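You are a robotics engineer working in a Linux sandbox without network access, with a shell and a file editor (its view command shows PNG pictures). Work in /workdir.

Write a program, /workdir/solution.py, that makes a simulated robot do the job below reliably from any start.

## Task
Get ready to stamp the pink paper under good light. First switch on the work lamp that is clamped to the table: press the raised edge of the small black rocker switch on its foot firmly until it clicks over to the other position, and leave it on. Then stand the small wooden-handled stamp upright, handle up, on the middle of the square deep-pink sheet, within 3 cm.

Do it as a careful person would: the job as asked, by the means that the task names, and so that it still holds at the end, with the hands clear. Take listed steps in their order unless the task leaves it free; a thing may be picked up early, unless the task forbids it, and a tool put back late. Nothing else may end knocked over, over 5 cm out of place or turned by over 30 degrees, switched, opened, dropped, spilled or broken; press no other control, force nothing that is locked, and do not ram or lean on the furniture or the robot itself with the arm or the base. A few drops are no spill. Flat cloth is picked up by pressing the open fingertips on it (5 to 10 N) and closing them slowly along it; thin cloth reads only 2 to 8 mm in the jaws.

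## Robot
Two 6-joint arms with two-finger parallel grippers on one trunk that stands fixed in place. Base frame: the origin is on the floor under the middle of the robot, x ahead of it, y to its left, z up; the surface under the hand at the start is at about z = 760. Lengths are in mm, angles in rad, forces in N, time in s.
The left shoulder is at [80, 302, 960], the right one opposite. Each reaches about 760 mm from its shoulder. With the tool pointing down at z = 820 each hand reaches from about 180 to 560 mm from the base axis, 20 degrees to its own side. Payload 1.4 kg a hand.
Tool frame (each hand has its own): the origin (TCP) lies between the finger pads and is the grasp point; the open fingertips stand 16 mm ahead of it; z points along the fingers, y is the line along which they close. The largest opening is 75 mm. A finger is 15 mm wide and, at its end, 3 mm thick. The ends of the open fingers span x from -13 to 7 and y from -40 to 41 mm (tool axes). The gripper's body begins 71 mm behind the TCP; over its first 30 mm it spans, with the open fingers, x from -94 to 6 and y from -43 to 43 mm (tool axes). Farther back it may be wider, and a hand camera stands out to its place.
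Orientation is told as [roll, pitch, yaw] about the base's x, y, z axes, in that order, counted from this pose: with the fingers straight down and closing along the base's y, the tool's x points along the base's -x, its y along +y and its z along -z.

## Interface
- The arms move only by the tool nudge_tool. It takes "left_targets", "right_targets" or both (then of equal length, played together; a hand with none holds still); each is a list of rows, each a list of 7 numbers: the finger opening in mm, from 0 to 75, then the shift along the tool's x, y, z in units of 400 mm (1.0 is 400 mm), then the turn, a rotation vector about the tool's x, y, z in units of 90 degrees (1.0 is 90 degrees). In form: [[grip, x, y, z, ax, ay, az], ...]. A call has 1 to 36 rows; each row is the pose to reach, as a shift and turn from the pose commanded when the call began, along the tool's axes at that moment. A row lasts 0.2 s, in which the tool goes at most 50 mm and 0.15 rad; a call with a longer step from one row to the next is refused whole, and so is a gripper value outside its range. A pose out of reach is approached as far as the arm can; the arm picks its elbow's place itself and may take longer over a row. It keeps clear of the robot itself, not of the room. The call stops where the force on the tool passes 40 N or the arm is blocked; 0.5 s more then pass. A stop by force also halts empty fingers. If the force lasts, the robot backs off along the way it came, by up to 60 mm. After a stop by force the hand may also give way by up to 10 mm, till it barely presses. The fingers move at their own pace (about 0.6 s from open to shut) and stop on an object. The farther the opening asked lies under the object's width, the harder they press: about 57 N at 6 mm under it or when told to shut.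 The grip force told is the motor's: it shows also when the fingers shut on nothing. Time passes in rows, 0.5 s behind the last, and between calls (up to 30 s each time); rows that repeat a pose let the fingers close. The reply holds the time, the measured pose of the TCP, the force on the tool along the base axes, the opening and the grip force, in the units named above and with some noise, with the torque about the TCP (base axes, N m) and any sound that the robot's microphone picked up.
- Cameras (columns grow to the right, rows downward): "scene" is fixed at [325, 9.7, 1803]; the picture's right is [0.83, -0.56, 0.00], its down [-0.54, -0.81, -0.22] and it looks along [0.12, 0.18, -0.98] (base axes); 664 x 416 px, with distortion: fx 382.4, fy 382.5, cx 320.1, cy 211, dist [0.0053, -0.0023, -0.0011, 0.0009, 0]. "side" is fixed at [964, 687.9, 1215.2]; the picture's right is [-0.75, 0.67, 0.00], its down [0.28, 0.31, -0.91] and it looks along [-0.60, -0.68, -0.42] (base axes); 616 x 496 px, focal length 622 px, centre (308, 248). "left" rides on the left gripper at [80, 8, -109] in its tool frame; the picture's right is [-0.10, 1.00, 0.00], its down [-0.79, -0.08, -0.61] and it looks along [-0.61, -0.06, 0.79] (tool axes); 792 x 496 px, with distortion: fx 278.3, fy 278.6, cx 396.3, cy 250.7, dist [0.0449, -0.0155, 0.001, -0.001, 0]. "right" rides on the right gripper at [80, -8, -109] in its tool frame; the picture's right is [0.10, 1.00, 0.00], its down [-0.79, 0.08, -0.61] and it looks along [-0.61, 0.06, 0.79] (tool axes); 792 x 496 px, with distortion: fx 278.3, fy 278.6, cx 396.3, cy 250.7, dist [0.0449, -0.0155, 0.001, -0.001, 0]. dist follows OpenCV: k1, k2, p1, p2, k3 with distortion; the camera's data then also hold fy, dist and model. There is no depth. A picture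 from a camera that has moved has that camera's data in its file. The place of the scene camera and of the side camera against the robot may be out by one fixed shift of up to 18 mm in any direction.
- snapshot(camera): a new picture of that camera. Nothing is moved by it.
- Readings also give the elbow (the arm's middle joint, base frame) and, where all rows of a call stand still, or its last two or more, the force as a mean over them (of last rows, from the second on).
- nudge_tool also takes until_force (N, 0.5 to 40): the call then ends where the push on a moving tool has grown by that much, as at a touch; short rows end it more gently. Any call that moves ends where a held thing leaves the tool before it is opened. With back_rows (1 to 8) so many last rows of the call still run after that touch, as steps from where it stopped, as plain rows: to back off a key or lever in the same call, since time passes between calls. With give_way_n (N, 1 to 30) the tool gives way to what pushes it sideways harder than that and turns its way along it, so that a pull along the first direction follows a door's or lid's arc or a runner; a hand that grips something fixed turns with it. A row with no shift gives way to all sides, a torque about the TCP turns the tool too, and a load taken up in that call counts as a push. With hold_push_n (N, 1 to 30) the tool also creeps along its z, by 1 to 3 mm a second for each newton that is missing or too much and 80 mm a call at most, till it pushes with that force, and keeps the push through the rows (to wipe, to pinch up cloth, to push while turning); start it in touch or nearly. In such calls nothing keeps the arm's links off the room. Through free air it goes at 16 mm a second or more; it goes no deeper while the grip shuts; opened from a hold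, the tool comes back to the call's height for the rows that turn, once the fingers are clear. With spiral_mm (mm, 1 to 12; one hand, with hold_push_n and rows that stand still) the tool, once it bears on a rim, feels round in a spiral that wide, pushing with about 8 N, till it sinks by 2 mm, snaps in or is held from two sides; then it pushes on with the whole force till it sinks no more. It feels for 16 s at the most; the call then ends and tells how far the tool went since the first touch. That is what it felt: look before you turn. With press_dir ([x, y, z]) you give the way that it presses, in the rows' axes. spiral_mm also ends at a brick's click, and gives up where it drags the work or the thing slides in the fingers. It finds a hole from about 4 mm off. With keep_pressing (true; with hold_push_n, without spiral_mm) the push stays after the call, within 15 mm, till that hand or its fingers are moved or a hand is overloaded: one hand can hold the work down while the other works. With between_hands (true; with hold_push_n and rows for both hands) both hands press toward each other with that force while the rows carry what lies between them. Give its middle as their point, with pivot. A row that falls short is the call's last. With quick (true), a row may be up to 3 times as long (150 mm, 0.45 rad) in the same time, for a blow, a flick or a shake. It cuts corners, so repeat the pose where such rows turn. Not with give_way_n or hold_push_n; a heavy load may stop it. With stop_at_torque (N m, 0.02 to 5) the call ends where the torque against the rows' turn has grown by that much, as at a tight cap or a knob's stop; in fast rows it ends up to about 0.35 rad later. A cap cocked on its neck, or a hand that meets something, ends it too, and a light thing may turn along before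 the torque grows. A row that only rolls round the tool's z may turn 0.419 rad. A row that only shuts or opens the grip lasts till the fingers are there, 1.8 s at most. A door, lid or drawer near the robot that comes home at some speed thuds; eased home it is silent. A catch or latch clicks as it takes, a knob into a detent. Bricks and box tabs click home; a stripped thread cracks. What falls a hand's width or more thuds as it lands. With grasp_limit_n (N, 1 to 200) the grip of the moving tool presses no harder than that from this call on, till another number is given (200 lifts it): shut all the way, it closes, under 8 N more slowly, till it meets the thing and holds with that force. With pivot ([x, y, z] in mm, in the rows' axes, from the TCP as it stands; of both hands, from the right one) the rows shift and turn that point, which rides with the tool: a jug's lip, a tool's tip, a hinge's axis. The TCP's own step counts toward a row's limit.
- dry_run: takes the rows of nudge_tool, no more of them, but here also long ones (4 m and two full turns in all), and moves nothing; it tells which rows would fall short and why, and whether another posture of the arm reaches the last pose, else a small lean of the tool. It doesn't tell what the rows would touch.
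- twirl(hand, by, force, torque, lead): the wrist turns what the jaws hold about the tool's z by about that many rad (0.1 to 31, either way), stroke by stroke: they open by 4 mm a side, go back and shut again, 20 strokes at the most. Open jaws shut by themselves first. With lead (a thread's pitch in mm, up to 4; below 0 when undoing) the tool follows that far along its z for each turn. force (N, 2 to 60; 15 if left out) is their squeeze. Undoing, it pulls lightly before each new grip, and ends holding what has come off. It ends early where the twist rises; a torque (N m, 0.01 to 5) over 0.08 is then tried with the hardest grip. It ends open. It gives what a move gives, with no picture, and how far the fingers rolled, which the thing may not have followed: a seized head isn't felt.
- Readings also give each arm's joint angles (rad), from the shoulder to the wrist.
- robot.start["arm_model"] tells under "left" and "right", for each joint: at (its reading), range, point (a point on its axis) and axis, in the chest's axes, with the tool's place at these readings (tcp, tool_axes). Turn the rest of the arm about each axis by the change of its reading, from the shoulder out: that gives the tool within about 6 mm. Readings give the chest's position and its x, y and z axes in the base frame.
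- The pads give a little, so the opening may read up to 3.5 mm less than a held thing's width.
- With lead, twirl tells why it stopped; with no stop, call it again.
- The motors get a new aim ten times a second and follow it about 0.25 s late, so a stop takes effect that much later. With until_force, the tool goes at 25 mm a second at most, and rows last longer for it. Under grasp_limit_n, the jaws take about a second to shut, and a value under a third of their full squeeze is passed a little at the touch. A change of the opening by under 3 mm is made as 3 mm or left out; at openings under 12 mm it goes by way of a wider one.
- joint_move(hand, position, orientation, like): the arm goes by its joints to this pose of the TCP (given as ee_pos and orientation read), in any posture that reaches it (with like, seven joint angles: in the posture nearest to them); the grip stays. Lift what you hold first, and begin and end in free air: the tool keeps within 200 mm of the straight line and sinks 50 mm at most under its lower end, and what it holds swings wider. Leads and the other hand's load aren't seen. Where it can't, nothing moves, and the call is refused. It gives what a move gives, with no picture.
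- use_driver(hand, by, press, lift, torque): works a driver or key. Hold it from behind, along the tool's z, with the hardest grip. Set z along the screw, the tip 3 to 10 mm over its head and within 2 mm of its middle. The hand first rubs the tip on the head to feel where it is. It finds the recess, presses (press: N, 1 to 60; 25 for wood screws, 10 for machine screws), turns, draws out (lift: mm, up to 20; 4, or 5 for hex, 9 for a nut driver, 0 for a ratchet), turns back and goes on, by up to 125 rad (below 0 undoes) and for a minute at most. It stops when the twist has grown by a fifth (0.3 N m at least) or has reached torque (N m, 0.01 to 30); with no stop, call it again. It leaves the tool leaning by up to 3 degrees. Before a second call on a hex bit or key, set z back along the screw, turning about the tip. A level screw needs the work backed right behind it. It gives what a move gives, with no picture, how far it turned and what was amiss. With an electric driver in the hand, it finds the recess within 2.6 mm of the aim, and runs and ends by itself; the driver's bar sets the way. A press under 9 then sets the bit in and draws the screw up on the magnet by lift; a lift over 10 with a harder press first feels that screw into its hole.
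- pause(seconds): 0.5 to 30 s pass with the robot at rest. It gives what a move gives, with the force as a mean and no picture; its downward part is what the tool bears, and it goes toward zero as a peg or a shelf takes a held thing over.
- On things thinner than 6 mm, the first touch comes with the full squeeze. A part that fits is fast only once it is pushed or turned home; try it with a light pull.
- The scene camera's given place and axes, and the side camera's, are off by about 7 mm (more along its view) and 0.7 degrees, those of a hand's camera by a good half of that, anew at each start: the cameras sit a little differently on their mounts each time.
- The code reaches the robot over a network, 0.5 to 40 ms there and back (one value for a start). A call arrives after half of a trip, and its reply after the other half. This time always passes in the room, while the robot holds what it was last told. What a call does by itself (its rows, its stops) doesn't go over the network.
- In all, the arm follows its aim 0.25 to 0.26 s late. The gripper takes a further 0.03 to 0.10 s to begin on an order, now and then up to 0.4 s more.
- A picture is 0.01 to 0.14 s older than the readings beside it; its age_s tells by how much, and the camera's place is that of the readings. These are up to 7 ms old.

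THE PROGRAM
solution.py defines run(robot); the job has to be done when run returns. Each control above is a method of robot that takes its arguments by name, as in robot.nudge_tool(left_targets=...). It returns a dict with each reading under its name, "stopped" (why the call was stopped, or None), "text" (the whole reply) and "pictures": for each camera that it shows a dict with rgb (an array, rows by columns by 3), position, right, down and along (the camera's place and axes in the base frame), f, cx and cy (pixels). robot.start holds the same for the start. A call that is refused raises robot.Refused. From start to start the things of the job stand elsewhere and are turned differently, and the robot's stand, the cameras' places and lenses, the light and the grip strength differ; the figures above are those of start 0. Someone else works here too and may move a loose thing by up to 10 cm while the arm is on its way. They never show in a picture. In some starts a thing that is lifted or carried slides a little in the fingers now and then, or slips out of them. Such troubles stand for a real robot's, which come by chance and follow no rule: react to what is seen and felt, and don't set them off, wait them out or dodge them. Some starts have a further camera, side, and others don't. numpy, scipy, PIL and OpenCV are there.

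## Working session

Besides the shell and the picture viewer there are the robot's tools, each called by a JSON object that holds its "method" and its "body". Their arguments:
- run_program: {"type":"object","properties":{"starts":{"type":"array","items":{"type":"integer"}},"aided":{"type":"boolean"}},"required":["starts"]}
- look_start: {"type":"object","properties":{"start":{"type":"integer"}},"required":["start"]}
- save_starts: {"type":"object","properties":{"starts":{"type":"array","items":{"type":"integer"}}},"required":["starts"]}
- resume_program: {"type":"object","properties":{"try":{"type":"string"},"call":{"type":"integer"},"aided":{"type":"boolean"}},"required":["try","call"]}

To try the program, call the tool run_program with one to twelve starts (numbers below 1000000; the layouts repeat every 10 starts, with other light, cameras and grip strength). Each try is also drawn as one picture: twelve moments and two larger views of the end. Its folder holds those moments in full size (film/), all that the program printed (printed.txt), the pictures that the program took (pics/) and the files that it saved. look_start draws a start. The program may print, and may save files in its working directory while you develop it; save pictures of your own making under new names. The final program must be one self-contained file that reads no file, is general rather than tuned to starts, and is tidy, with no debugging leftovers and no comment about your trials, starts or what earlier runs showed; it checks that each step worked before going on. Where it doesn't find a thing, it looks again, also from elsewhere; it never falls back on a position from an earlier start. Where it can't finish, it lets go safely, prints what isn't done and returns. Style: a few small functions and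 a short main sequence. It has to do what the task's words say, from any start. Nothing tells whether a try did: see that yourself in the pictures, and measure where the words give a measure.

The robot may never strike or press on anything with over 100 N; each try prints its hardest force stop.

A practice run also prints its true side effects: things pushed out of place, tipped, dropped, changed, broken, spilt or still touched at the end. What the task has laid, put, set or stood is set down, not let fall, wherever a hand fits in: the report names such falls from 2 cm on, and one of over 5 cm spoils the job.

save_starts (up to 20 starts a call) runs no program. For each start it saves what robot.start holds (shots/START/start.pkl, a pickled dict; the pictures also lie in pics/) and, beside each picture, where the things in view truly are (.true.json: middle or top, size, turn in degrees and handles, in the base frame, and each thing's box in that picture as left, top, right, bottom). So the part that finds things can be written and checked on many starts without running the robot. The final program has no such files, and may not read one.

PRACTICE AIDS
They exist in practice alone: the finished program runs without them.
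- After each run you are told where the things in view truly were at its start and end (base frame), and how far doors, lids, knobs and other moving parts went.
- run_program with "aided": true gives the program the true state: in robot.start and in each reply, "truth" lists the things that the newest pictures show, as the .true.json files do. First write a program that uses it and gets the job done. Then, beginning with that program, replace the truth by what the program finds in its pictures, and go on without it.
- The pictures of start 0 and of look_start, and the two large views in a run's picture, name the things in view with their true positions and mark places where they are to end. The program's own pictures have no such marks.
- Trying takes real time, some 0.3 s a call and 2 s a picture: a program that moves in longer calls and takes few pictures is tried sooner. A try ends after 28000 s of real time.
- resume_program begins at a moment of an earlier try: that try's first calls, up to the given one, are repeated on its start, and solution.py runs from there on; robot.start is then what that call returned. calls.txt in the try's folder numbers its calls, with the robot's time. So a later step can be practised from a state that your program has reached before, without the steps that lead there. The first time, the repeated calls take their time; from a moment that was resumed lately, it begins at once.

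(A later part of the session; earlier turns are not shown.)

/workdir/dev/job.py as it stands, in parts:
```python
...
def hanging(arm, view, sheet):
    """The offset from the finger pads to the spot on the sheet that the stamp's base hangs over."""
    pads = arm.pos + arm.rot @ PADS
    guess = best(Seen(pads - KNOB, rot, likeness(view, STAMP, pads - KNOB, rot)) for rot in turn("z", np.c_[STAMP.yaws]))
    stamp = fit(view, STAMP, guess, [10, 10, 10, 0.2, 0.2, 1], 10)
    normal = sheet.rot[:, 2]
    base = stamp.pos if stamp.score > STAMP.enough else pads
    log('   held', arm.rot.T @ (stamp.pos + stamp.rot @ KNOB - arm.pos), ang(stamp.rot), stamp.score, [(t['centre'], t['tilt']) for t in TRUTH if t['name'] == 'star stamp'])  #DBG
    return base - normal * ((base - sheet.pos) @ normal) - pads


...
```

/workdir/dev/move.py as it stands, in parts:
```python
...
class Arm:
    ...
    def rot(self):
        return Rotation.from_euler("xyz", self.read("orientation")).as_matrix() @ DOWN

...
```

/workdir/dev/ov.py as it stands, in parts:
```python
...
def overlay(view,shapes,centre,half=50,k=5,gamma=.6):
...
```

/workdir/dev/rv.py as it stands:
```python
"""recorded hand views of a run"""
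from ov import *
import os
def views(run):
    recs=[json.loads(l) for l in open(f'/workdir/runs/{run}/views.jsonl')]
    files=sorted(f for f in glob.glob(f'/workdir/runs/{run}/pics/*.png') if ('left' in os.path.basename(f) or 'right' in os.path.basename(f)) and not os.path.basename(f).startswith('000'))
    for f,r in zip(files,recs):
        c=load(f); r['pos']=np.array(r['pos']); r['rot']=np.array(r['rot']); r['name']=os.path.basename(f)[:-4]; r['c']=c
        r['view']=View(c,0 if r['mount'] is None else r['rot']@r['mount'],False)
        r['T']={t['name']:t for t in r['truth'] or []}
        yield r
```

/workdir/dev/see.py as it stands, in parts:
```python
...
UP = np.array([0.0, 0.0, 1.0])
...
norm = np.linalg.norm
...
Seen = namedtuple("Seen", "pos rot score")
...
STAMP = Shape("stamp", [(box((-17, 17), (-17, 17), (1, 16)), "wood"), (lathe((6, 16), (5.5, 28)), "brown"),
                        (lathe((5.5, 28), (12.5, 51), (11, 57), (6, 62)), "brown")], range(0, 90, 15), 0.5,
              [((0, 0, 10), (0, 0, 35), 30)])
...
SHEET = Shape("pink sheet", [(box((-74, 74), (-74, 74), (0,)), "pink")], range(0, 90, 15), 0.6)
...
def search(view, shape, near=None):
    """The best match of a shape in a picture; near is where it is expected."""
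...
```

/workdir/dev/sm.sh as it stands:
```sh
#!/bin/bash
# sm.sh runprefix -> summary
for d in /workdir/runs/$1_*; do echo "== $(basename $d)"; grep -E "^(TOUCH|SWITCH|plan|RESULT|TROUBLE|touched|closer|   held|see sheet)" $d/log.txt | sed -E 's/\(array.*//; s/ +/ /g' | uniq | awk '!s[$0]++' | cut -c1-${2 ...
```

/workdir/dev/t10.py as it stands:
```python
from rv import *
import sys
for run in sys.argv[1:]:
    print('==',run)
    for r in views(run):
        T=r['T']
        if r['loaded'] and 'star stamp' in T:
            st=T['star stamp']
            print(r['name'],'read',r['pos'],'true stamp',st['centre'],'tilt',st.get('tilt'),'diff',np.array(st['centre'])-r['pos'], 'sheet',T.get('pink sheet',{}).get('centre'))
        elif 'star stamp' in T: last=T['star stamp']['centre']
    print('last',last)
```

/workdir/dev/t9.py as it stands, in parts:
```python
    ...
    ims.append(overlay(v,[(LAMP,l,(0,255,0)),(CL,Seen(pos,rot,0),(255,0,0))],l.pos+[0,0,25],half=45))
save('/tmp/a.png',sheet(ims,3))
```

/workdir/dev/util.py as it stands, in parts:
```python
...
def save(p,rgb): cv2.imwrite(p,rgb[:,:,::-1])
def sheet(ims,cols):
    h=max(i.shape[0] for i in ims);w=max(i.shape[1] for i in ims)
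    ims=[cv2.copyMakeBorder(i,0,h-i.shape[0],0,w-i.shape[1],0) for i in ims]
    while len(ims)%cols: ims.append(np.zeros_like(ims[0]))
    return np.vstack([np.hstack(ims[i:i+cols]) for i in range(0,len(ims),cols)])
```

```bash
cd /workdir; dev/sm.sh 018
```

```text
== 018_start15
plan press left -45.0 -12.0 9.0 63.97 
TOUCH [-0. 0.1 -4.5] tip [ 2.7 -8.1 26.9] 0.71 [-11.6]
SWITCH click angle 21.25 0.83 [12.0]
plan carry left 1 0 56.4 33.0 -50.5 -24.98
see sheet [621.5 52.5 779.7] [-3.8 -2.3 8.2] 0.71 [[521.0, 86.0, 823.0]]
 held [ 2.5 -2.5 5.9] [ -4.9 -4.1 -31.5] 0.76 [([594.0, 74.0, 812.0], 7)]
closer [ 1.3 -3.9 -3.3] 0.8 [ -1.2 -8.1 -71.6]
touched 2.6
RESULT [-13.8 7.4 -1.1] [-7.5 3.8 -8.6] 0.73 0.83 true [-13. 8. 31.]
== 018_start16
plan press right -75.0 -12.0 24.0 65.0 
TOUCH [-1.5 -1.4 -4.6] tip [-1.4 -9. 28. ] 0.68 [12.0]
SWITCH click angle 9.37 0.79 [12.0]
plan carry right 1 0 47.6 57.0 60.13 13.66
see sheet [ 723.2 -142.2 762.9] [-2.7 -0.8 4.2] 0.79 [[640.0, -159.0, 820.0]]
 held [-2.8 1.2 7. ] [ 0.7 2.9 67. ] 0.91 [([695.0, -150.0, 810.0], 2)]
closer [-1.3 1.8 -0. ] 0.86 [ 2.5 -1. -71.6]
touched 4.1
RESULT [-10.7 3.4 -0.3] [-4.1 5.1 -4.5] 0.81 0.83 true [-14. 3. 31.]
== 018_start20
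plan press left -80.0 -12.0 24.0 64.93 
TOUCH [-1.6 -0.7 -6.9] tip [-0.9 -6.7 26.8] 0.71 [11.7]
SWITCH click angle 9.52 0.73 [11.8]
plan carry left 1 0 27.43 60.0 -36.0 -7.31
TROUBLE the stamp is not where it was seen
plan carry left 1 0 27.42 60.0 -43.18 -7.31
see sheet [772.6 212.9 764.7] [ 3.3 -1.5 4.7] 0.88 [[680.0, 218.0, 828.0]]
 held [-5.2 -1.2 11.3] [-0.8 -2. 49.4] 0.88 [([748.0, 218.0, 816.0], 1)]
closer [-0.7 -0.9 -1. ] 0.89 [ 11.4 0.1 -77.6]
touched -1.0
RESULT [-12.2 3.4 -0.1] [-12.4 3.5 0. ] 0.7 0.78 true [-15. 3. 32.]
== 018_start24
plan press right -80.0 -12.0 24.0 65.0 
TOUCH [1.9 1.1 0.3] tip [ 1.9 -7.1 32.4] 0.7 [-6.7]
SWITCH click angle 11.02 0.78 [12.0]
plan carry right 1 0 44.46 57.0 45.81 11.15
see sheet [ 719. -137.6 747.7] [2.3 3.1 5.3] 0.88 [[654.0, -183.0, 823.0]]
 held [-0.2 1. 3.5] [ 6.6 13.7 16.2] 0.81 [([687.0, -141.0, 815.0], 5)]
closer [ 1. -0.9 0.9] 0.84 [-15. 4.2 -76.7]
touched 0.0
RESULT [0.2 4.5 0.1] [ 4.7 5.9 -3. ] 0.78 0.72 true [-1. 5. 31.]
== 018_start27
plan press left -75.0 -12.0 21.0 59.33 
TOUCH [ 0.8 -2.2 -5.3] tip [ 3.1 -11.9 26.4] 0.65 [-2.0]
SWITCH click angle 22.93 0.75 [12.0]
plan carry left 1 0 53.6 57.0 -46.48 -25.58
see sheet [669.3 3.5 775.7] [-4.4 -0.1 6.7] 0.79 [[597.0, 42.0, 823.0]]
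 held [ 0.4 -1. 4.9] [-0.3 0.3 37.1] 0.86 [([646.0, 21.0, 814.0], 3)]
closer [-0.5 -0.9 -1.2] 0.8 [ 0.4 -3.4 -76.3]
touched 0.5
RESULT [-7.5 7.5 -0.7] [-5.7 6.5 -1.9] 0.68 0.77 true [-7. 8. 31.]
== 018_start33
plan press left -90.0 -12.0 30.0 65.0 
TOUCH [ 1.4 -0.2 -1.7] tip [ 4. -8.7 30.1] 0.74 [-11.6]
SWITCH click angle 8.71 0.73 [12.0]
plan carry right 1 0 45.28 60.0 19.65 21.69
see sheet [720.9 -33.5 776.1] [-1.2 -3.1 5.4] 0.85 [[631.0, -83.0, 829.0]]
 held [-3.2 0.8 7.5] [-3.2 0. 64.4] 0.83 [([696.0, -54.0, 809.0], 1)]
closer [-0.1 1.2 -2.4] 0.86 [ 7.9 1. -69.9]
touched 2.3
RESULT [-6.2 -7. -0.2] [ 4.6 -2.7 -5.6] 0.73 0.81 true [-7. -7. 31.]
```

```bash
cd /workdir; for s in 15 16; do echo == $s; awk '/^closer/{p=1} p' runs/018_start$s/log.txt | sed -E 's/ +/ /g' | cut -c1-150 | head -16; done; cd dev; python3 t10.py 018_start15 018_start16 018_start27 018_start33; grep -B12 -A3 TROUBLE ../runs/018_start20/log.txt | cut -c1-120
```

```text
== 15
closer [ 1.3 -3.9 -3.3] 0.8 [ -1.2 -8.1 -71.6]
 held [ 2.5 -2.5 5.9] [ -4.9 -4.1 -31.5] 0.76 [([594.0, 74.0, 812.0], 7)]
 to [621. 58. 845.2]
 l [620.2 58.7 840.3] [ -0. -34. -24.] F [-10.2 3.9 -1. ] w 22.2 t=69.5
 to [620.2 58.7 839.2]
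 l [621.5 58.2 842.2] [ -0. -35. -24.] F [-9. 2.7 -1.1] w 22.2 t=70.6
 l 2 [619. 59.4 826.8] [ -0. -35. -24.] F [ 7.7 -3.6 3.9] w 22.2 t=73.1
touched 2.6
 to [619. 59.4 832.8]
 l [618.8 59.5 827.2] [ -0. -35. -24.] F [ 2.2 -1.9 1. ] w 22.2 t=74.2
 l [618.6 59.2 827.1] [ -0. -35. -25.] F [ 1.3 -1.3 0.4] w 74.9 t=76.0
 to [587.5 73.7 887.1]
 l [586.5 74.4 878.3] [ -0. -34. -25.] F [ 6.1 -2.9 0.2] w 74.9 t=77.5
 to [565.3 84.4 920.3]
 l [566.8 83.9 922.2] [ -0. -34. -25.] F [ 6.6 -3.3 0.8] w 74.9 t=78.8
RESULT [-13.8 7.4 -1.1] [-7.5 3.8 -8.6] 0.73 0.83 true [-13. 8. 31.]
== 16
closer [-1.3 1.8 -0. ] 0.86 [ 2.5 -1. -71.6]
 held [-2.8 1.2 7. ] [ 0.7 2.9 67. ] 0.91 [([695.0, -150.0, 810.0], 2)]
 to [ 716.4 -140.2 831.9]
 r [ 716.3 -142. 832.3] [ -4. -52. 17.] F [-9.4 -1.1 0.2] w 22.2 t=63.5
 to [ 716.3 -142. 825.9]
 r [ 715.8 -142.1 827.3] [ -4. -52. 17.] F [-2.6 -0.2 1.2] w 22.2 t=64.6
 r 2 [ 720.3 -140.9 815. ] [ -5. -55. 17.] F [7.1 3.5 1.8] w 22.2 t=67.1
touched 4.1
 to [ 720.3 -140.9 821. ]
 r [ 719.7 -139.9 815.3] [ -4. -55. 17.] F [0.1 0.3 0.2] w 22.2 t=68.2
 r [ 711.3 -142.3 806.3] [ -4. -52. 17.] F [-0.9 -0.5 -0.3] w 75.0 t=69.8
 to [ 664.7 -151.8 866.3]
 r [ 660.6 -154.8 857.6] [ -4. -51. 16.] F [ 5.5 2. -0.7] w 75.0 t=71.3
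 to [ 628.6 -161.3 899.6]
 r [ 632.8 -161.8 900.5] [ -4. -52. 17.] F [ 4.2 1.3 -0.1] w 75.0 t=72.7
RESULT [-10.7 3.4 -0.3] [-4.1 5.1 -4.5] 0.81 0.83 true [-14. 3. 31.]
== 018_start15
048_left read [320.4  92.1 824.2] true stamp [321.0, 109.0, 792.0] tilt 3 diff [  0.6  16.9 -32.2] sheet [620.0, 60.0, 760.0]
053_left read [527.7  75.8 856.7] true stamp [521.0, 86.0, 823.0] tilt 8 diff [ -6.7  10.2 -33.7] sheet [620.0, 60.0, 760.0]
055_left read [601.4  63.4 846.8] true stamp [594.0, 74.0, 812.0] tilt 7 diff [ -7.4  10.6 -34.8] sheet [620.0, 60.0, 760.0]
061_left read [618.8  59.5 827.2] true stamp [610.0, 71.0, 793.0] tilt 8 diff [ -8.8  11.5 -34.2] sheet [620.0, 60.0, 760.0]
last [607.0, 68.0, 791.0]
== 018_start16
042_right read [ 324.2 -145.7  810.9] true stamp [316.0, -154.0, 791.0] tilt 1 diff [ -8.2  -8.3 -19.9] sheet [720.0, -140.0, 760.0]
046_right read [ 647.2 -155.4  843. ] true stamp [640.0, -159.0, 820.0] tilt 2 diff [ -7.2  -3.6 -23. ] sheet [720.0, -140.0, 760.0]
048_right read [ 701.3 -145.9  833.8] true stamp [695.0, -150.0, 810.0] tilt 2 diff [ -6.3  -4.1 -23.8] sheet [720.0, -140.0, 760.0]
054_right read [ 719.7 -139.9  815.3] true stamp [714.0, -146.0, 791.0] tilt 2 diff [ -5.7  -6.1 -24.3] sheet [726.0, -144.0, 760.0]
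last [712.0, -141.0, 791.0]
== 018_start27
044_left read [362.9 -38.4 826.6] true stamp [366.0, -24.0, 792.0] tilt 4 diff [  3.1  14.4 -34.6] sheet [670.0, 10.0, 760.0]
049_left read [600.9  36.1 857.7] true stamp [597.0, 42.0, 823.0] tilt 3 diff [ -3.9   5.9 -34.7] sheet [670.0, 10.0, 760.0]
051_left read [649.9  14.5 848.9] true stamp [646.0, 21.0, 814.0] tilt 3 diff [ -3.9   6.5 -34.9] sheet [670.0, 10.0, 760.0]
057_left read [665.8   8.3 827.3] true stamp [662.0, 15.0, 792.0] tilt 4 diff [ -3.8   6.7 -35.3] sheet [670.0, 9.0, 760.0]
last [664.0, 18.0, 791.0]
== 018_start33
045_right read [ 569.9 -113.6  822.2] true stamp [567.0, -122.0, 791.0] tilt 1 diff [ -2.9  -8.4 -31.2] sheet [720.0, -40.0, 760.0]
050_right read [633.4 -73.  861. ] true stamp [631.0, -83.0, 829.0] tilt 1 diff [ -2.4 -10.  -32. ] sheet [720.0, -40.0, 760.0]
052_right read [698.2 -43.3 841.9] true stamp [696.0, -54.0, 809.0] tilt 1 diff [ -2.2 -10.7 -32.9] sheet [720.0, -40.0, 760.0]
058_right read [712.3 -32.8 824.8] true stamp [711.0, -44.0, 791.0] tilt 2 diff [ -1.3 -11.2 -33.8] sheet [719.0, -36.0, 760.0]
last [714.0, -44.0, 791.0]
found pink sheet True [762.5 209.9 758. ] 0.91
plan carry left 1 0 27.43 60.0 -36.0 -7.31
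 travel left legs 2 here/there 84.82 30.13
  to [313.2 251.3 892.1]
   l  [309.1 248.1 892.9] [-0.  0. 25.] F [-4.3  1.8 -0.2] w 75.0  t=41.9
  to [341.3  95.9 871.9]
   l  [346.6  96.5 875.5] [  1. -61. -36.] F [0.4 0.5 2.4] w 75.0  t=45.9
see stamp [400.3  60.6 762.2] [ 2.6 -1.6 11.1] 0.9
   miss [ 8.2 -6.2 -2.5]
  to [373.5  75.7 846. ]
   l  [369.4  77.  841.1] [  5. -58. -41.] F [-1.1  1.5  1.3] w 75.0  t=47.4
see stamp [421.6  86.6 766.6] [ 0.   0.  11.1] 0
TROUBLE the stamp is not where it was seen
  to [327.4 106.1 901.1]
   l  [330.8 101.  904.8] [  6. -59. -42.] F [ 3.8 -3.3 -2.3] w 75.0  t=49.1
  to [286.6 405.7 910. ]
```

```bash
cd /workdir/dev; cat > t11.py <<'EOF'
from rv import *
import sys
ims=[]
for run in sorted(os.path.basename(d) for p in ('011','014','018') for d in glob.glob(f'../runs/{p}_*')):
    rs=list(views(run))
    if not rs: continue
    r=rs[-1]; T=r['T']; v=r['view']
    if 'star stamp' not in T or 'pink sheet' not in T: continue
    g=Seen(np.array(T['pink sheet']['centre'],float),np.eye(3),1)
    sh=search(v,SHEET,g); st=search(v,STAMP,sh)
    sight,n=st.pos-v.place,sh.rot[:,2]
    k=((sh.pos-v.place)@n)/(sight@n)
    off=v.place+sight*k-sh.pos
    print(run,'dist %.0f ratio %.3f'%(norm(sight),k),'off',off[:2],'true',np.subtract(T['star stamp']['centre'],T['pink sheet']['centre'])[:2],'%.2f %.2f'%(st.score,sh.score))
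    ims.append(overlay(v,[(STAMP,st,(0,255,0))],st.pos+30*UP,half=55,k=3))
save('/tmp/a.png',sheet(ims[-10:],5))
EOF
python3 t11.py
```

```text
011_start2 dist 265 ratio 0.970 off [-6.95 16.67] true [-5. 18.] 0.77 0.84
011_start5 dist 271 ratio 0.955 off [-13.98   0.95] true [-15.   2.] 0.75 0.82
011_start6 dist 263 ratio 0.971 off [-5.61 -7.  ] true [-9. -8.] 0.83 0.86
011_start7 dist 262 ratio 0.976 off [-4.75  6.74] true [-4.  7.] 0.70 0.83
011_start8 dist 277 ratio 0.962 off [-5.28 -3.43] true [-6. -3.] 0.74 0.84
014_start10 dist 254 ratio 0.993 off [-18.06   7.76] true [-19.   8.] 0.71 0.74
014_start11 dist 271 ratio 0.954 off [-11.46  -3.33] true [-13.  -2.] 0.82 0.80
014_start13 dist 270 ratio 0.973 off [-7.31 -5.98] true [-8. -7.] 0.75 0.85
014_start14 dist 275 ratio 1.055 off [ 2.68 29.19] true [-387.  -51.] 0.00 0.95
014_start19 dist 258 ratio 0.983 off [-12.08  -0.74] true [-12.   0.] 0.71 0.80
014_start22 dist 270 ratio 0.985 off [-2.74 -1.02] true [-3. -1.] 0.69 0.84
018_start15 dist 277 ratio 0.962 off [-13.82   7.41] true [-13.   8.] 0.73 0.83
018_start16 dist 277 ratio 0.971 off [-10.69   3.37] true [-14.   3.] 0.81 0.83
018_start20 dist 264 ratio 0.999 off [-12.15   3.55] true [-15.   3.] 0.70 0.78
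018_start24 dist 261 ratio 0.978 off [0.15 4.52] true [-1.  5.] 0.79 0.72
018_start27 dist 263 ratio 0.991 off [-7.54  7.54] true [-7.  8.] 0.68 0.77
018_start33 dist 276 ratio 0.954 off [-6.23 -7.04] true [-7. -7.] 0.73 0.81
```

View /tmp/a.png

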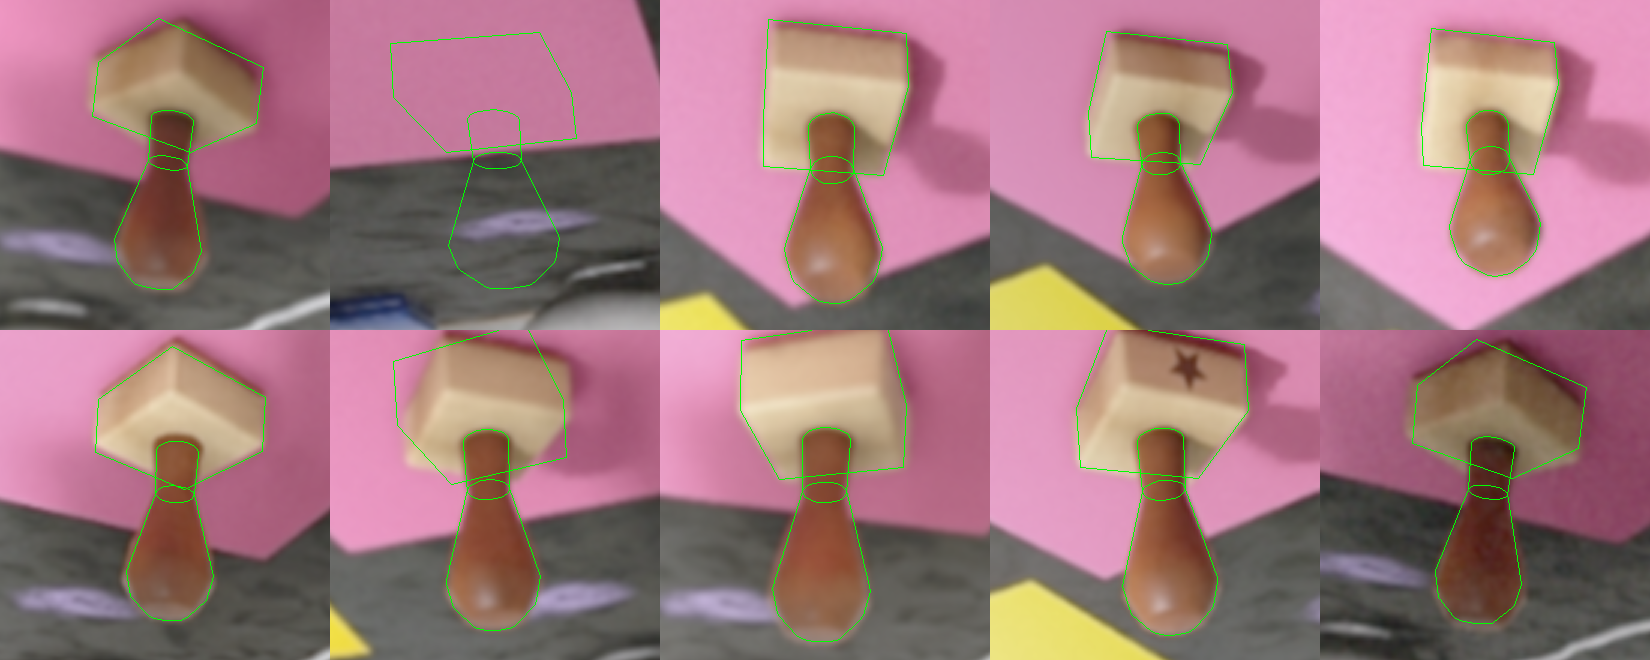

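{"method": "run_program", "body": {"starts": [12,17,18,21,23,25,26,28,29,30], "aided": true}}

```text
start 12: the program ran to its end; ended at 82 s after 54 calls; force stops 0; side effects: none; picture: runs/019_start12/film.png
truly, at the start (base frame, mm): lamp switch middle [485.0, 211.0, 785.0], turned to -12.0 degrees (shut -12.0, open 12.0); star stamp middle [297.0, 53.0, 791.0], turned 100.0 degrees; pink sheet middle [620.0, 60.0, 760.0], its own corners [[540.0, 127.0, 760.0], [553.0, -20.0, 760.0], [700.0, -7.0, 760.0], [687.0, 140.0, 760.0]], 100% lying open; green paper offcut middle [435.0, -275.0, 761.0], its own corners [[415.0, -246.0, 761.0], [445.0, -309.0, 762.0], [455.0, -304.0, 762.0], [426.0, -241.0, 761.0]], 100% lying open; pink paper offcut middle [485.0, -265.0, 761.0], its own corners [[491.0, -237.0, 761.0], [463.0, -284.0, 761.0], [480.0, -294.0, 761.0], [507.0, -246.0, 761.0]], 100% lying open; purple paper offcut middle [545.0, -288.0, 761.0], its own corners [[521.0, -289.0, 761.0], [563.0, -304.0, 762.0], [569.0, -287.0, 762.0], [527.0, -272.0, 761.0]], 100% lying open; pink woven strip middle [475.0, -135.0, 760.0], its own corners [[454.0, -55.0, 760.0], [471.0, -217.0, 760.0], [496.0, -214.0, 760.0], [479.0, -53.0, 760.0]], 100% lying open; orange woven strip middle [505.0, -132.0, 761.0], its own corners [[484.0, -50.0, 761.0], [501.0, -215.0, 761.0], [526.0, -213.0, 761.0], [509.0, -48.0, 761.0]], 100% lying open; woven paper mat middle [520.0, -130.0, 761.0], its own corners [[428.0, -64.0, 760.0], [443.0, -213.0, 760.0], [612.0, -196.0, 760.0], [597.0, -46.0, 760.0]], 100% lying open; purple woven strip middle [535.0, -128.0, 761.0], its own corners [[514.0, -49.0, 760.0], [531.0, -210.0, 760.0], [556.0, -208.0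, 760.0], [539.0, -47.0, 760.0]], 100% lying open; white woven strip middle [565.0, -125.0, 761.0], its own corners [[544.0, -44.0, 761.0], [561.0, -209.0, 761.0], [586.0, -206.0, 760.0], [568.0, -41.0, 760.0]], 100% lying open; artificial rose posy middle [656.0, -360.0, 781.0], turned -90.0 degrees; folded white sheet middle [514.0, -562.0, 762.0], its own corners [[567.0, -449.0, 760.0], [607.0, -652.0, 760.0], [606.0, -654.0, 761.0], [563.0, -448.0, 761.0]], 52% lying open; lamp arm middle [485.0, 72.0, 1253.0], turned to 0.0 degrees (shut 0.0, open 60.0); lamp head middle [484.0, -193.0, 1208.0], turned to 0.0 degrees (shut 0.0, open 45.0); eraser middle [725.0, -480.0, 766.0], turned -110.0 degrees
truly, at the end (base frame, mm): lamp switch middle [485.0, 209.0, 785.0], turned to 12.0 degrees (shut -12.0, open 12.0); star stamp middle [610.0, 63.0, 791.0], turned 132.0 degrees; pink sheet middle [621.0, 57.0, 760.0], its own corners [[540.0, 124.0, 760.0], [555.0, -24.0, 760.0], [702.0, -9.0, 760.0], [688.0, 138.0, 760.0]], 100% lying open; green paper offcut middle [435.0, -275.0, 761.0], its own corners [[415.0, -246.0, 761.0], [445.0, -309.0, 762.0], [455.0, -304.0, 762.0], [426.0, -241.0, 761.0]], 100% lying open; pink paper offcut middle [485.0, -265.0, 761.0], its own corners [[491.0, -237.0, 761.0], [463.0, -284.0, 761.0], [480.0, -294.0, 761.0], [507.0, -246.0, 761.0]], 100% lying open; folded white sheet middle [514.0, -562.0, 762.0], its own corners [[567.0, -449.0, 760.0], [607.0, -652.0, 760.0], [606.0, -654.0, 761.0], [563.0, -448.0, 761.0]], 52% lying open; purple paper offcut middle [545.0, -288.0, 761.0], its own corners [[521.0, -289.0, 761.0], [563.0, -304.0, 762.0], [569.0, -287.0, 762.0], [527.0, -272.0, 761.0]], 100% lying open; pink woven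 strip middle [475.0, -135.0, 760.0], its own corners [[454.0, -55.0, 760.0], [471.0, -217.0, 760.0], [496.0, -214.0, 760.0], [479.0, -53.0, 760.0]], 100% lying open; artificial rose posy middle [656.0, -360.0, 781.0], turned -90.0 degrees; orange woven strip middle [505.0, -132.0, 761.0], its own corners [[484.0, -50.0, 761.0], [501.0, -215.0, 761.0], [526.0, -213.0, 761.0], [509.0, -48.0, 761.0]], 100% lying open; woven paper mat middle [520.0, -130.0, 761.0], its own corners [[428.0, -64.0, 760.0], [443.0, -213.0, 760.0], [612.0, -196.0, 760.0], [597.0, -46.0, 760.0]], 100% lying open; purple woven strip middle [535.0, -128.0, 761.0], its own corners [[514.0, -49.0, 760.0], [531.0, -210.0, 760.0], [556.0, -208.0, 760.0], [539.0, -47.0, 760.0]], 100% lying open; lamp head middle [484.0, -193.0, 1208.0], turned to 0.0 degrees (shut 0.0, open 45.0); white woven strip middle [565.0, -125.0, 761.0], its own corners [[544.0, -44.0, 761.0], [561.0, -209.0, 761.0], [586.0, -206.0, 760.0], [568.0, -41.0, 760.0]], 100% lying open
truly, parts that move: lamp switch turns from -12 (shut) to 12 (open) degrees: -12 at the start, -12 to 12 on the way, 12 at the end; lamp arm turns from 0 (shut) to 60 (open) degrees: 0 at the start, 0 to 0 on the way, 0 at the end; lamp head turns from 0 (shut) to 45 (open) degrees: 0 at the start, 0 to 0 on the way, 0 at the end; blue ink pad lid turns from 0 (shut) to 125 (open) degrees: -0 at the start, -0 to -0 on the way, -0 at the end

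start 17: the program ran to its end; ended at 85 s after 54 calls; force stops 0; side effects: none; picture: runs/019_start17/film.png
truly, at the start (base frame, mm): lamp switch middle [535.0, 161.0, 785.0], turned to -12.0 degrees (shut -12.0, open 12.0); star stamp middle [367.0, -22.0, 791.0], turned -166.0 degrees; pink sheet middle [670.0, 10.0, 760.0], its own corners [[590.0, 77.0, 760.0], [603.0, -70.0, 760.0], [750.0, -57.0, 760.0], [737.0, 90.0, 760.0]], 100% lying open; lamp head middle [534.0, -243.0, 1208.0], turned to 0.0 degrees (shut 0.0, open 45.0); left table drawer middle [370.0, -110.0, 660.0], slid to -0.0 (shut 0.0, open 320.0); pink woven strip middle [525.0, -185.0, 760.0], its own corners [[504.0, -105.0, 760.0], [521.0, -267.0, 760.0], [546.0, -264.0, 760.0], [529.0, -103.0, 760.0]], 100% lying open; lamp arm middle [535.0, 22.0, 1253.0], turned to 0.0 degrees (shut 0.0, open 60.0); orange woven strip middle [555.0, -182.0, 761.0], its own corners [[534.0, -100.0, 761.0], [551.0, -265.0, 761.0], [576.0, -263.0, 761.0], [559.0, -98.0, 761.0]], 100% lying open; woven paper mat middle [570.0, -180.0, 761.0], its own corners [[478.0, -114.0, 760.0], [493.0, -263.0, 760.0], [662.0, -246.0, 760.0], [647.0, -96.0, 760.0]], 100% lying open; green paper offcut middle [485.0, -325.0, 761.0], its own corners [[465.0, -296.0, 761.0], [495.0, -359.0, 762.0], [505.0, -354.0, 762.0], [476.0, -291.0, 761.0]], 100% lying open; purple woven strip middle [585.0, -178.0, 761.0], its own corners [[564.0, -99.0, 760.0], [581.0, -260.0, 760.0], [606.0, -258.0, 760.0], [589.0, -97.0, 760.0]], 100% lying open; pink paper offcut middle [535.0, -315.0, 761.0], its own corners [[541.0, -287.0, 761.0], [513.0, -334.0, 761.0], [530.0, -344.0, 761.0], [557.0, -296.0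, 761.0]], 100% lying open; white woven strip middle [615.0, -175.0, 761.0], its own corners [[594.0, -94.0, 761.0], [611.0, -259.0, 761.0], [636.0, -256.0, 760.0], [618.0, -91.0, 760.0]], 100% lying open
truly, at the end (base frame, mm): lamp switch middle [535.0, 159.0, 785.0], turned to 12.0 degrees (shut -12.0, open 12.0); star stamp middle [671.0, 5.0, 791.0], turned -139.0 degrees; pink sheet middle [675.0, 16.0, 760.0], its own corners [[594.0, 82.0, 760.0], [609.0, -66.0, 760.0], [756.0, -50.0, 760.0], [741.0, 97.0, 760.0]], 100% lying open; green paper offcut middle [485.0, -325.0, 761.0], its own corners [[465.0, -296.0, 761.0], [495.0, -359.0, 762.0], [505.0, -354.0, 762.0], [476.0, -291.0, 761.0]], 100% lying open; pink paper offcut middle [535.0, -315.0, 761.0], its own corners [[541.0, -287.0, 761.0], [513.0, -334.0, 761.0], [530.0, -344.0, 761.0], [557.0, -296.0, 761.0]], 100% lying open; middle table drawer middle [370.0, -600.0, 660.0], slid to 0.0 (shut 0.0, open 320.0); purple paper offcut middle [595.0, -338.0, 761.0], its own corners [[571.0, -339.0, 761.0], [613.0, -354.0, 762.0], [619.0, -337.0, 762.0], [577.0, -322.0, 761.0]], 100% lying open; pink woven strip middle [525.0, -185.0, 760.0], its own corners [[504.0, -105.0, 760.0], [521.0, -267.0, 760.0], [546.0, -264.0, 760.0], [529.0, -103.0, 760.0]], 100% lying open; folded white sheet middle [564.0, -612.0, 762.0], its own corners [[617.0, -499.0, 760.0], [657.0, -702.0, 760.0], [656.0, -704.0, 761.0], [613.0, -498.0, 761.0]], 52% lying open; orange woven strip middle [555.0, -182.0, 761.0], its own corners [[534.0, -100.0, 761.0], [551.0, -265.0, 761.0], [576.0, -263.0, 761.0], [559.0, -98.0, 761.0]], 100% lying open; woven paper mat middle [570.0, -180.0, 761.0], its own corners [[478.0, -114.0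, 760.0], [493.0, -263.0, 760.0], [662.0, -246.0, 760.0], [647.0, -96.0, 760.0]], 100% lying open; left table drawer middle [370.0, -110.0, 660.0], slid to -0.0 (shut 0.0, open 320.0); purple woven strip middle [585.0, -178.0, 761.0], its own corners [[564.0, -99.0, 760.0], [581.0, -260.0, 760.0], [606.0, -258.0, 760.0], [589.0, -97.0, 760.0]], 100% lying open; lamp head middle [534.0, -243.0, 1208.0], turned to 0.0 degrees (shut 0.0, open 45.0); artificial rose posy middle [706.0, -410.0, 781.0], turned -90.0 degrees; white woven strip middle [615.0, -175.0, 761.0], its own corners [[594.0, -94.0, 761.0], [611.0, -259.0, 761.0], [636.0, -256.0, 760.0], [618.0, -91.0, 760.0]], 100% lying open
truly, parts that move: lamp switch turns from -12 (shut) to 12 (open) degrees: -12 at the start, -12 to 12 on the way, 12 at the end; lamp head turns from 0 (shut) to 45 (open) degrees: 0 at the start, 0 to 0 on the way, 0 at the end; left table drawer slides from 0 (shut) to 320 (open) mm: -0 at the start, -0 to -0 on the way, -0 at the end; lamp arm turns from 0 (shut) to 60 (open) degrees: 0 at the start, 0 to 0 on the way, 0 at the end; middle table drawer slides from 0 (shut) to 320 (open) mm: 0 at the start, 0 to 0 on the way, 0 at the end; blue ink pad lid turns from 0 (shut) to 125 (open) degrees: -0 at the start, -0 to -0 on the way, -0 at the end

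start 18: the program ran to its end; ended at 100 s after 69 calls; force stops 0; side effects: none; picture: runs/019_start18/film.png
truly, at the start (base frame, mm): lamp switch middle [485.0, 260.0, 785.0], turned to -12.0 degrees (shut -12.0, open 12.0); star stamp middle [392.0, 97.0, 791.0], turned 16.0 degrees; pink sheet middle [620.0, 110.0, 760.0], its own corners [[540.0, 177.0, 760.0], [553.0, 30.0, 760.0], [700.0, 43.0, 760.0], [687.0, 190.0, 760.0]], 100% lying open; lamp head middle [484.0, -143.0, 1208.0], turned to 0.0 degrees (shut 0.0, open 45.0); pink woven strip middle [475.0, -85.0, 760.0], its own corners [[454.0, -6.0, 760.0], [471.0, -167.0, 760.0], [496.0, -164.0, 760.0], [479.0, -3.0, 760.0]], 100% lying open; lamp arm middle [485.0, 122.0, 1253.0], turned to 0.0 degrees (shut 0.0, open 60.0); orange woven strip middle [505.0, -82.0, 761.0], its own corners [[484.0, 0.0, 761.0], [501.0, -166.0, 761.0], [526.0, -163.0, 761.0], [509.0, 2.0, 761.0]], 100% lying open; green paper offcut middle [435.0, -225.0, 761.0], its own corners [[415.0, -196.0, 761.0], [445.0, -259.0, 762.0], [455.0, -254.0, 762.0], [426.0, -191.0, 761.0]], 100% lying open; woven paper mat middle [520.0, -80.0, 761.0], its own corners [[428.0, -14.0, 760.0], [443.0, -164.0, 760.0], [612.0, -146.0, 760.0], [597.0, 3.0, 760.0]], 100% lying open; purple woven strip middle [535.0, -79.0, 761.0], its own corners [[514.0, 1.0, 760.0], [531.0, -160.0, 760.0], [556.0, -158.0, 760.0], [539.0, 3.0, 760.0]], 100% lying open; pink paper offcut middle [485.0, -215.0, 761.0], its own corners [[491.0, -187.0, 761.0], [463.0, -234.0, 761.0], [480.0, -244.0, 761.0], [507.0, -196.0, 761.0]], 100% lying open; white woven strip middle [565.0, -75.0, 761.0], its own corners [[544.0, 6.0,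 761.0], [561.0, -159.0, 761.0], [586.0, -157.0, 760.0], [568.0, 8.0, 760.0]], 100% lying open; purple paper offcut middle [545.0, -238.0, 761.0], its own corners [[521.0, -239.0, 761.0], [563.0, -254.0, 762.0], [569.0, -238.0, 762.0], [527.0, -222.0, 761.0]], 100% lying open
truly, at the end (base frame, mm): lamp switch middle [485.0, 259.0, 785.0], turned to 12.0 degrees (shut -12.0, open 12.0); star stamp middle [604.0, 118.0, 791.0], turned 27.0 degrees; pink sheet middle [620.0, 109.0, 760.0], its own corners [[540.0, 177.0, 760.0], [553.0, 29.0, 760.0], [700.0, 42.0, 760.0], [688.0, 189.0, 760.0]], 100% lying open; green paper offcut middle [435.0, -225.0, 761.0], its own corners [[415.0, -196.0, 761.0], [445.0, -259.0, 762.0], [455.0, -254.0, 762.0], [426.0, -191.0, 761.0]], 100% lying open; folded white sheet middle [514.0, -512.0, 762.0], its own corners [[567.0, -399.0, 760.0], [607.0, -603.0, 760.0], [606.0, -604.0, 761.0], [563.0, -398.0, 761.0]], 52% lying open; pink paper offcut middle [485.0, -215.0, 761.0], its own corners [[491.0, -187.0, 761.0], [463.0, -234.0, 761.0], [480.0, -244.0, 761.0], [507.0, -196.0, 761.0]], 100% lying open; purple paper offcut middle [545.0, -238.0, 761.0], its own corners [[521.0, -239.0, 761.0], [563.0, -254.0, 762.0], [569.0, -238.0, 762.0], [527.0, -222.0, 761.0]], 100% lying open; artificial rose posy middle [656.0, -310.0, 781.0], turned -90.0 degrees; pink woven strip middle [475.0, -85.0, 760.0], its own corners [[454.0, -6.0, 760.0], [471.0, -167.0, 760.0], [496.0, -164.0, 760.0], [479.0, -3.0, 760.0]], 100% lying open; orange woven strip middle [505.0, -82.0, 761.0], its own corners [[484.0, 0.0, 761.0], [501.0, -166.0, 761.0], [526.0, -163.0, 761.0], [509.0, 2.0, 761.0]], 100% lying open; red mechanical pencil middle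 [553.0, -687.0, 764.0], turned 114.0 degrees; woven paper mat middle [520.0, -80.0, 761.0], its own corners [[428.0, -14.0, 760.0], [443.0, -164.0, 760.0], [612.0, -146.0, 760.0], [597.0, 3.0, 760.0]], 100% lying open; purple woven strip middle [535.0, -79.0, 761.0], its own corners [[514.0, 1.0, 760.0], [531.0, -160.0, 760.0], [556.0, -158.0, 760.0], [539.0, 3.0, 760.0]], 100% lying open; lamp head middle [484.0, -143.0, 1208.0], turned to 0.0 degrees (shut 0.0, open 45.0); pencil button middle [619.0, -660.0, 766.0], slid to -0.0 (shut 0.0, open 2.0)
truly, parts that move: lamp switch turns from -12 (shut) to 12 (open) degrees: -12 at the start, -12 to 12 on the way, 12 at the end; lamp head turns from 0 (shut) to 45 (open) degrees: 0 at the start, 0 to 0 on the way, 0 at the end; lamp arm turns from 0 (shut) to 60 (open) degrees: 0 at the start, 0 to 0 on the way, 0 at the end; pencil button slides from 0 (shut) to 2 (open) mm: -0 at the start, -0 to -0 on the way, -0 at the end; blue ink pad lid turns from 0 (shut) to 125 (open) degrees: -0 at the start, -0 to -0 on the way, -0 at the end

start 21: the program ran to its end; ended at 86 s after 56 calls; force stops 0; side effects: none; picture: runs/019_start21/film.png
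truly, at the start (base frame, mm): lamp switch middle [485.0, 210.0, 785.0], turned to -12.0 degrees (shut -12.0, open 12.0); star stamp middle [394.0, -110.0, 791.0], turned -32.0 degrees; pink sheet middle [620.0, 60.0, 760.0], its own corners [[540.0, 127.0, 760.0], [553.0, -20.0, 760.0], [700.0, -7.0, 760.0], [687.0, 140.0, 760.0]], 100% lying open; lamp head middle [484.0, -193.0, 1208.0], turned to 0.0 degrees (shut 0.0, open 45.0); pink woven strip middle [475.0, -135.0, 760.0], its own corners [[454.0, -56.0, 760.0], [471.0, -217.0, 760.0], [496.0, -214.0, 760.0], [479.0, -53.0, 760.0]], 100% lying open; lamp arm middle [485.0, 72.0, 1253.0], turned to 0.0 degrees (shut 0.0, open 60.0); orange woven strip middle [505.0, -132.0, 761.0], its own corners [[484.0, -50.0, 761.0], [501.0, -216.0, 761.0], [526.0, -213.0, 761.0], [509.0, -48.0, 761.0]], 100% lying open; woven paper mat middle [520.0, -130.0, 761.0], its own corners [[428.0, -64.0, 760.0], [443.0, -214.0, 760.0], [612.0, -196.0, 760.0], [597.0, -47.0, 760.0]], 100% lying open; green paper offcut middle [435.0, -275.0, 761.0], its own corners [[415.0, -246.0, 761.0], [445.0, -309.0, 762.0], [455.0, -304.0, 762.0], [426.0, -241.0, 761.0]], 100% lying open; purple woven strip middle [535.0, -129.0, 761.0], its own corners [[514.0, -49.0, 760.0], [531.0, -210.0, 760.0], [556.0, -208.0, 760.0], [539.0, -47.0, 760.0]], 100% lying open; pink paper offcut middle [485.0, -265.0, 761.0], its own corners [[491.0, -237.0, 761.0], [463.0, -284.0, 761.0], [480.0, -294.0, 761.0], [507.0, -246.0, 761.0]], 100% lying open; white woven strip middle [565.0, -125.0, 761.0], its own corners [[544.0, -44.0, 761.0], [561.0, -209.0, 761.0], [586.0, -207.0, 760.0], [568.0, -42.0, 760.0]], 100% lying open; purple paper offcut middle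 [545.0, -288.0, 761.0], its own corners [[521.0, -289.0, 761.0], [563.0, -304.0, 762.0], [569.0, -288.0, 762.0], [527.0, -272.0, 761.0]], 100% lying open
truly, at the end (base frame, mm): lamp switch middle [485.0, 209.0, 785.0], turned to 12.0 degrees (shut -12.0, open 12.0); star stamp middle [610.0, 57.0, 791.0], turned -7.0 degrees; pink sheet middle [624.0, 63.0, 760.0], its own corners [[542.0, 127.0, 760.0], [560.0, -20.0, 760.0], [706.0, -2.0, 760.0], [689.0, 145.0, 760.0]], 100% lying open; green paper offcut middle [435.0, -275.0, 761.0], its own corners [[415.0, -246.0, 761.0], [445.0, -309.0, 762.0], [455.0, -304.0, 762.0], [426.0, -241.0, 761.0]], 100% lying open; pink paper offcut middle [485.0, -265.0, 761.0], its own corners [[491.0, -237.0, 761.0], [463.0, -284.0, 761.0], [480.0, -294.0, 761.0], [507.0, -246.0, 761.0]], 100% lying open; folded white sheet middle [514.0, -562.0, 762.0], its own corners [[567.0, -449.0, 760.0], [607.0, -653.0, 760.0], [606.0, -654.0, 761.0], [563.0, -448.0, 761.0]], 52% lying open; purple paper offcut middle [545.0, -288.0, 761.0], its own corners [[521.0, -289.0, 761.0], [563.0, -304.0, 762.0], [569.0, -288.0, 762.0], [527.0, -272.0, 761.0]], 100% lying open; pink woven strip middle [475.0, -135.0, 760.0], its own corners [[454.0, -56.0, 760.0], [471.0, -217.0, 760.0], [496.0, -214.0, 760.0], [479.0, -53.0, 760.0]], 100% lying open; artificial rose posy middle [656.0, -360.0, 781.0], turned -90.0 degrees; orange woven strip middle [505.0, -132.0, 761.0], its own corners [[484.0, -50.0, 761.0], [501.0, -216.0, 761.0], [526.0, -213.0, 761.0], [509.0, -48.0, 761.0]], 100% lying open; woven paper mat middle [520.0, -130.0, 761.0], its own corners [[428.0, -64.0, 760.0], [443.0, -214.0, 760.0], [612.0, -196.0, 760.0], [597.0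, -47.0, 760.0]], 100% lying open; purple woven strip middle [535.0, -129.0, 761.0], its own corners [[514.0, -49.0, 760.0], [531.0, -210.0, 760.0], [556.0, -208.0, 760.0], [539.0, -47.0, 760.0]], 100% lying open; lamp head middle [484.0, -193.0, 1208.0], turned to 0.0 degrees (shut 0.0, open 45.0); white woven strip middle [565.0, -125.0, 761.0], its own corners [[544.0, -44.0, 761.0], [561.0, -209.0, 761.0], [586.0, -207.0, 760.0], [568.0, -42.0, 760.0]], 100% lying open
truly, parts that move: lamp switch turns from -12 (shut) to 12 (open) degrees: -12 at the start, -12 to 12 on the way, 12 at the end; lamp head turns from 0 (shut) to 45 (open) degrees: 0 at the start, 0 to 0 on the way, 0 at the end; lamp arm turns from 0 (shut) to 60 (open) degrees: 0 at the start, 0 to 0 on the way, 0 at the end; blue ink pad lid turns from 0 (shut) to 125 (open) degrees: -0 at the start, -0 to -0 on the way, -0 at the end

start 23: the program ran to its end; ended at 86 s after 57 calls; force stops 0; side effects: none; picture: runs/019_start23/film.png
truly, at the start (base frame, mm): lamp switch middle [585.0, 110.0, 785.0], turned to -12.0 degrees (shut -12.0, open 12.0); star stamp middle [567.0, -122.0, 791.0], turned 61.0 degrees; pink sheet middle [720.0, -40.0, 760.0], its own corners [[640.0, 27.0, 760.0], [653.0, -120.0, 760.0], [800.0, -107.0, 760.0], [787.0, 40.0, 760.0]], 100% lying open; left table drawer middle [420.0, -160.0, 660.0], slid to -0.0 (shut 0.0, open 320.0); lamp arm middle [585.0, -28.0, 1253.0], turned to 0.0 degrees (shut 0.0, open 60.0); lamp head middle [584.0, -293.0, 1208.0], turned to 0.0 degrees (shut 0.0, open 45.0); pink woven strip middle [575.0, -235.0, 760.0], its own corners [[554.0, -156.0, 760.0], [571.0, -317.0, 760.0], [596.0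, -314.0, 760.0], [579.0, -153.0, 760.0]], 100% lying open
truly, at the end (base frame, mm): lamp switch middle [585.0, 109.0, 785.0], turned to 12.0 degrees (shut -12.0, open 12.0); star stamp middle [710.0, -42.0, 791.0], turned 65.0 degrees; pink sheet middle [718.0, -38.0, 760.0], its own corners [[636.0, 27.0, 760.0], [653.0, -120.0, 760.0], [800.0, -103.0, 760.0], [783.0, 44.0, 760.0]], 100% lying open; green paper offcut middle [535.0, -375.0, 761.0], its own corners [[515.0, -346.0, 761.0], [545.0, -409.0, 762.0], [555.0, -404.0, 762.0], [526.0, -341.0, 761.0]], 100% lying open; pink woven strip middle [575.0, -235.0, 760.0], its own corners [[554.0, -156.0, 760.0], [571.0, -317.0, 760.0], [596.0, -314.0, 760.0], [579.0, -153.0, 760.0]], 100% lying open; left table drawer middle [420.0, -160.0, 660.0], slid to -0.0 (shut 0.0, open 320.0); middle table drawer middle [420.0, -650.0, 660.0], slid to 0.0 (shut 0.0, open 320.0); orange woven strip middle [605.0, -232.0, 761.0], its own corners [[584.0, -150.0, 761.0], [601.0, -316.0, 761.0], [626.0, -313.0, 761.0], [609.0, -148.0, 761.0]], 100% lying open; woven paper mat middle [620.0, -230.0, 761.0], its own corners [[528.0, -164.0, 760.0], [543.0, -314.0, 760.0], [712.0, -296.0, 760.0], [697.0, -147.0, 760.0]], 100% lying open; purple woven strip middle [635.0, -229.0, 761.0], its own corners [[614.0, -149.0, 760.0], [631.0, -310.0, 760.0], [656.0, -308.0, 760.0], [639.0, -147.0, 760.0]], 100% lying open; lamp head middle [584.0, -293.0, 1208.0], turned to 0.0 degrees (shut 0.0, open 45.0); white woven strip middle [665.0, -225.0, 761.0], its own corners [[644.0, -144.0, 761.0], [661.0, -309.0, 761.0], [686.0, -307.0, 760.0], [668.0, -142.0, 760.0]], 100% lying open
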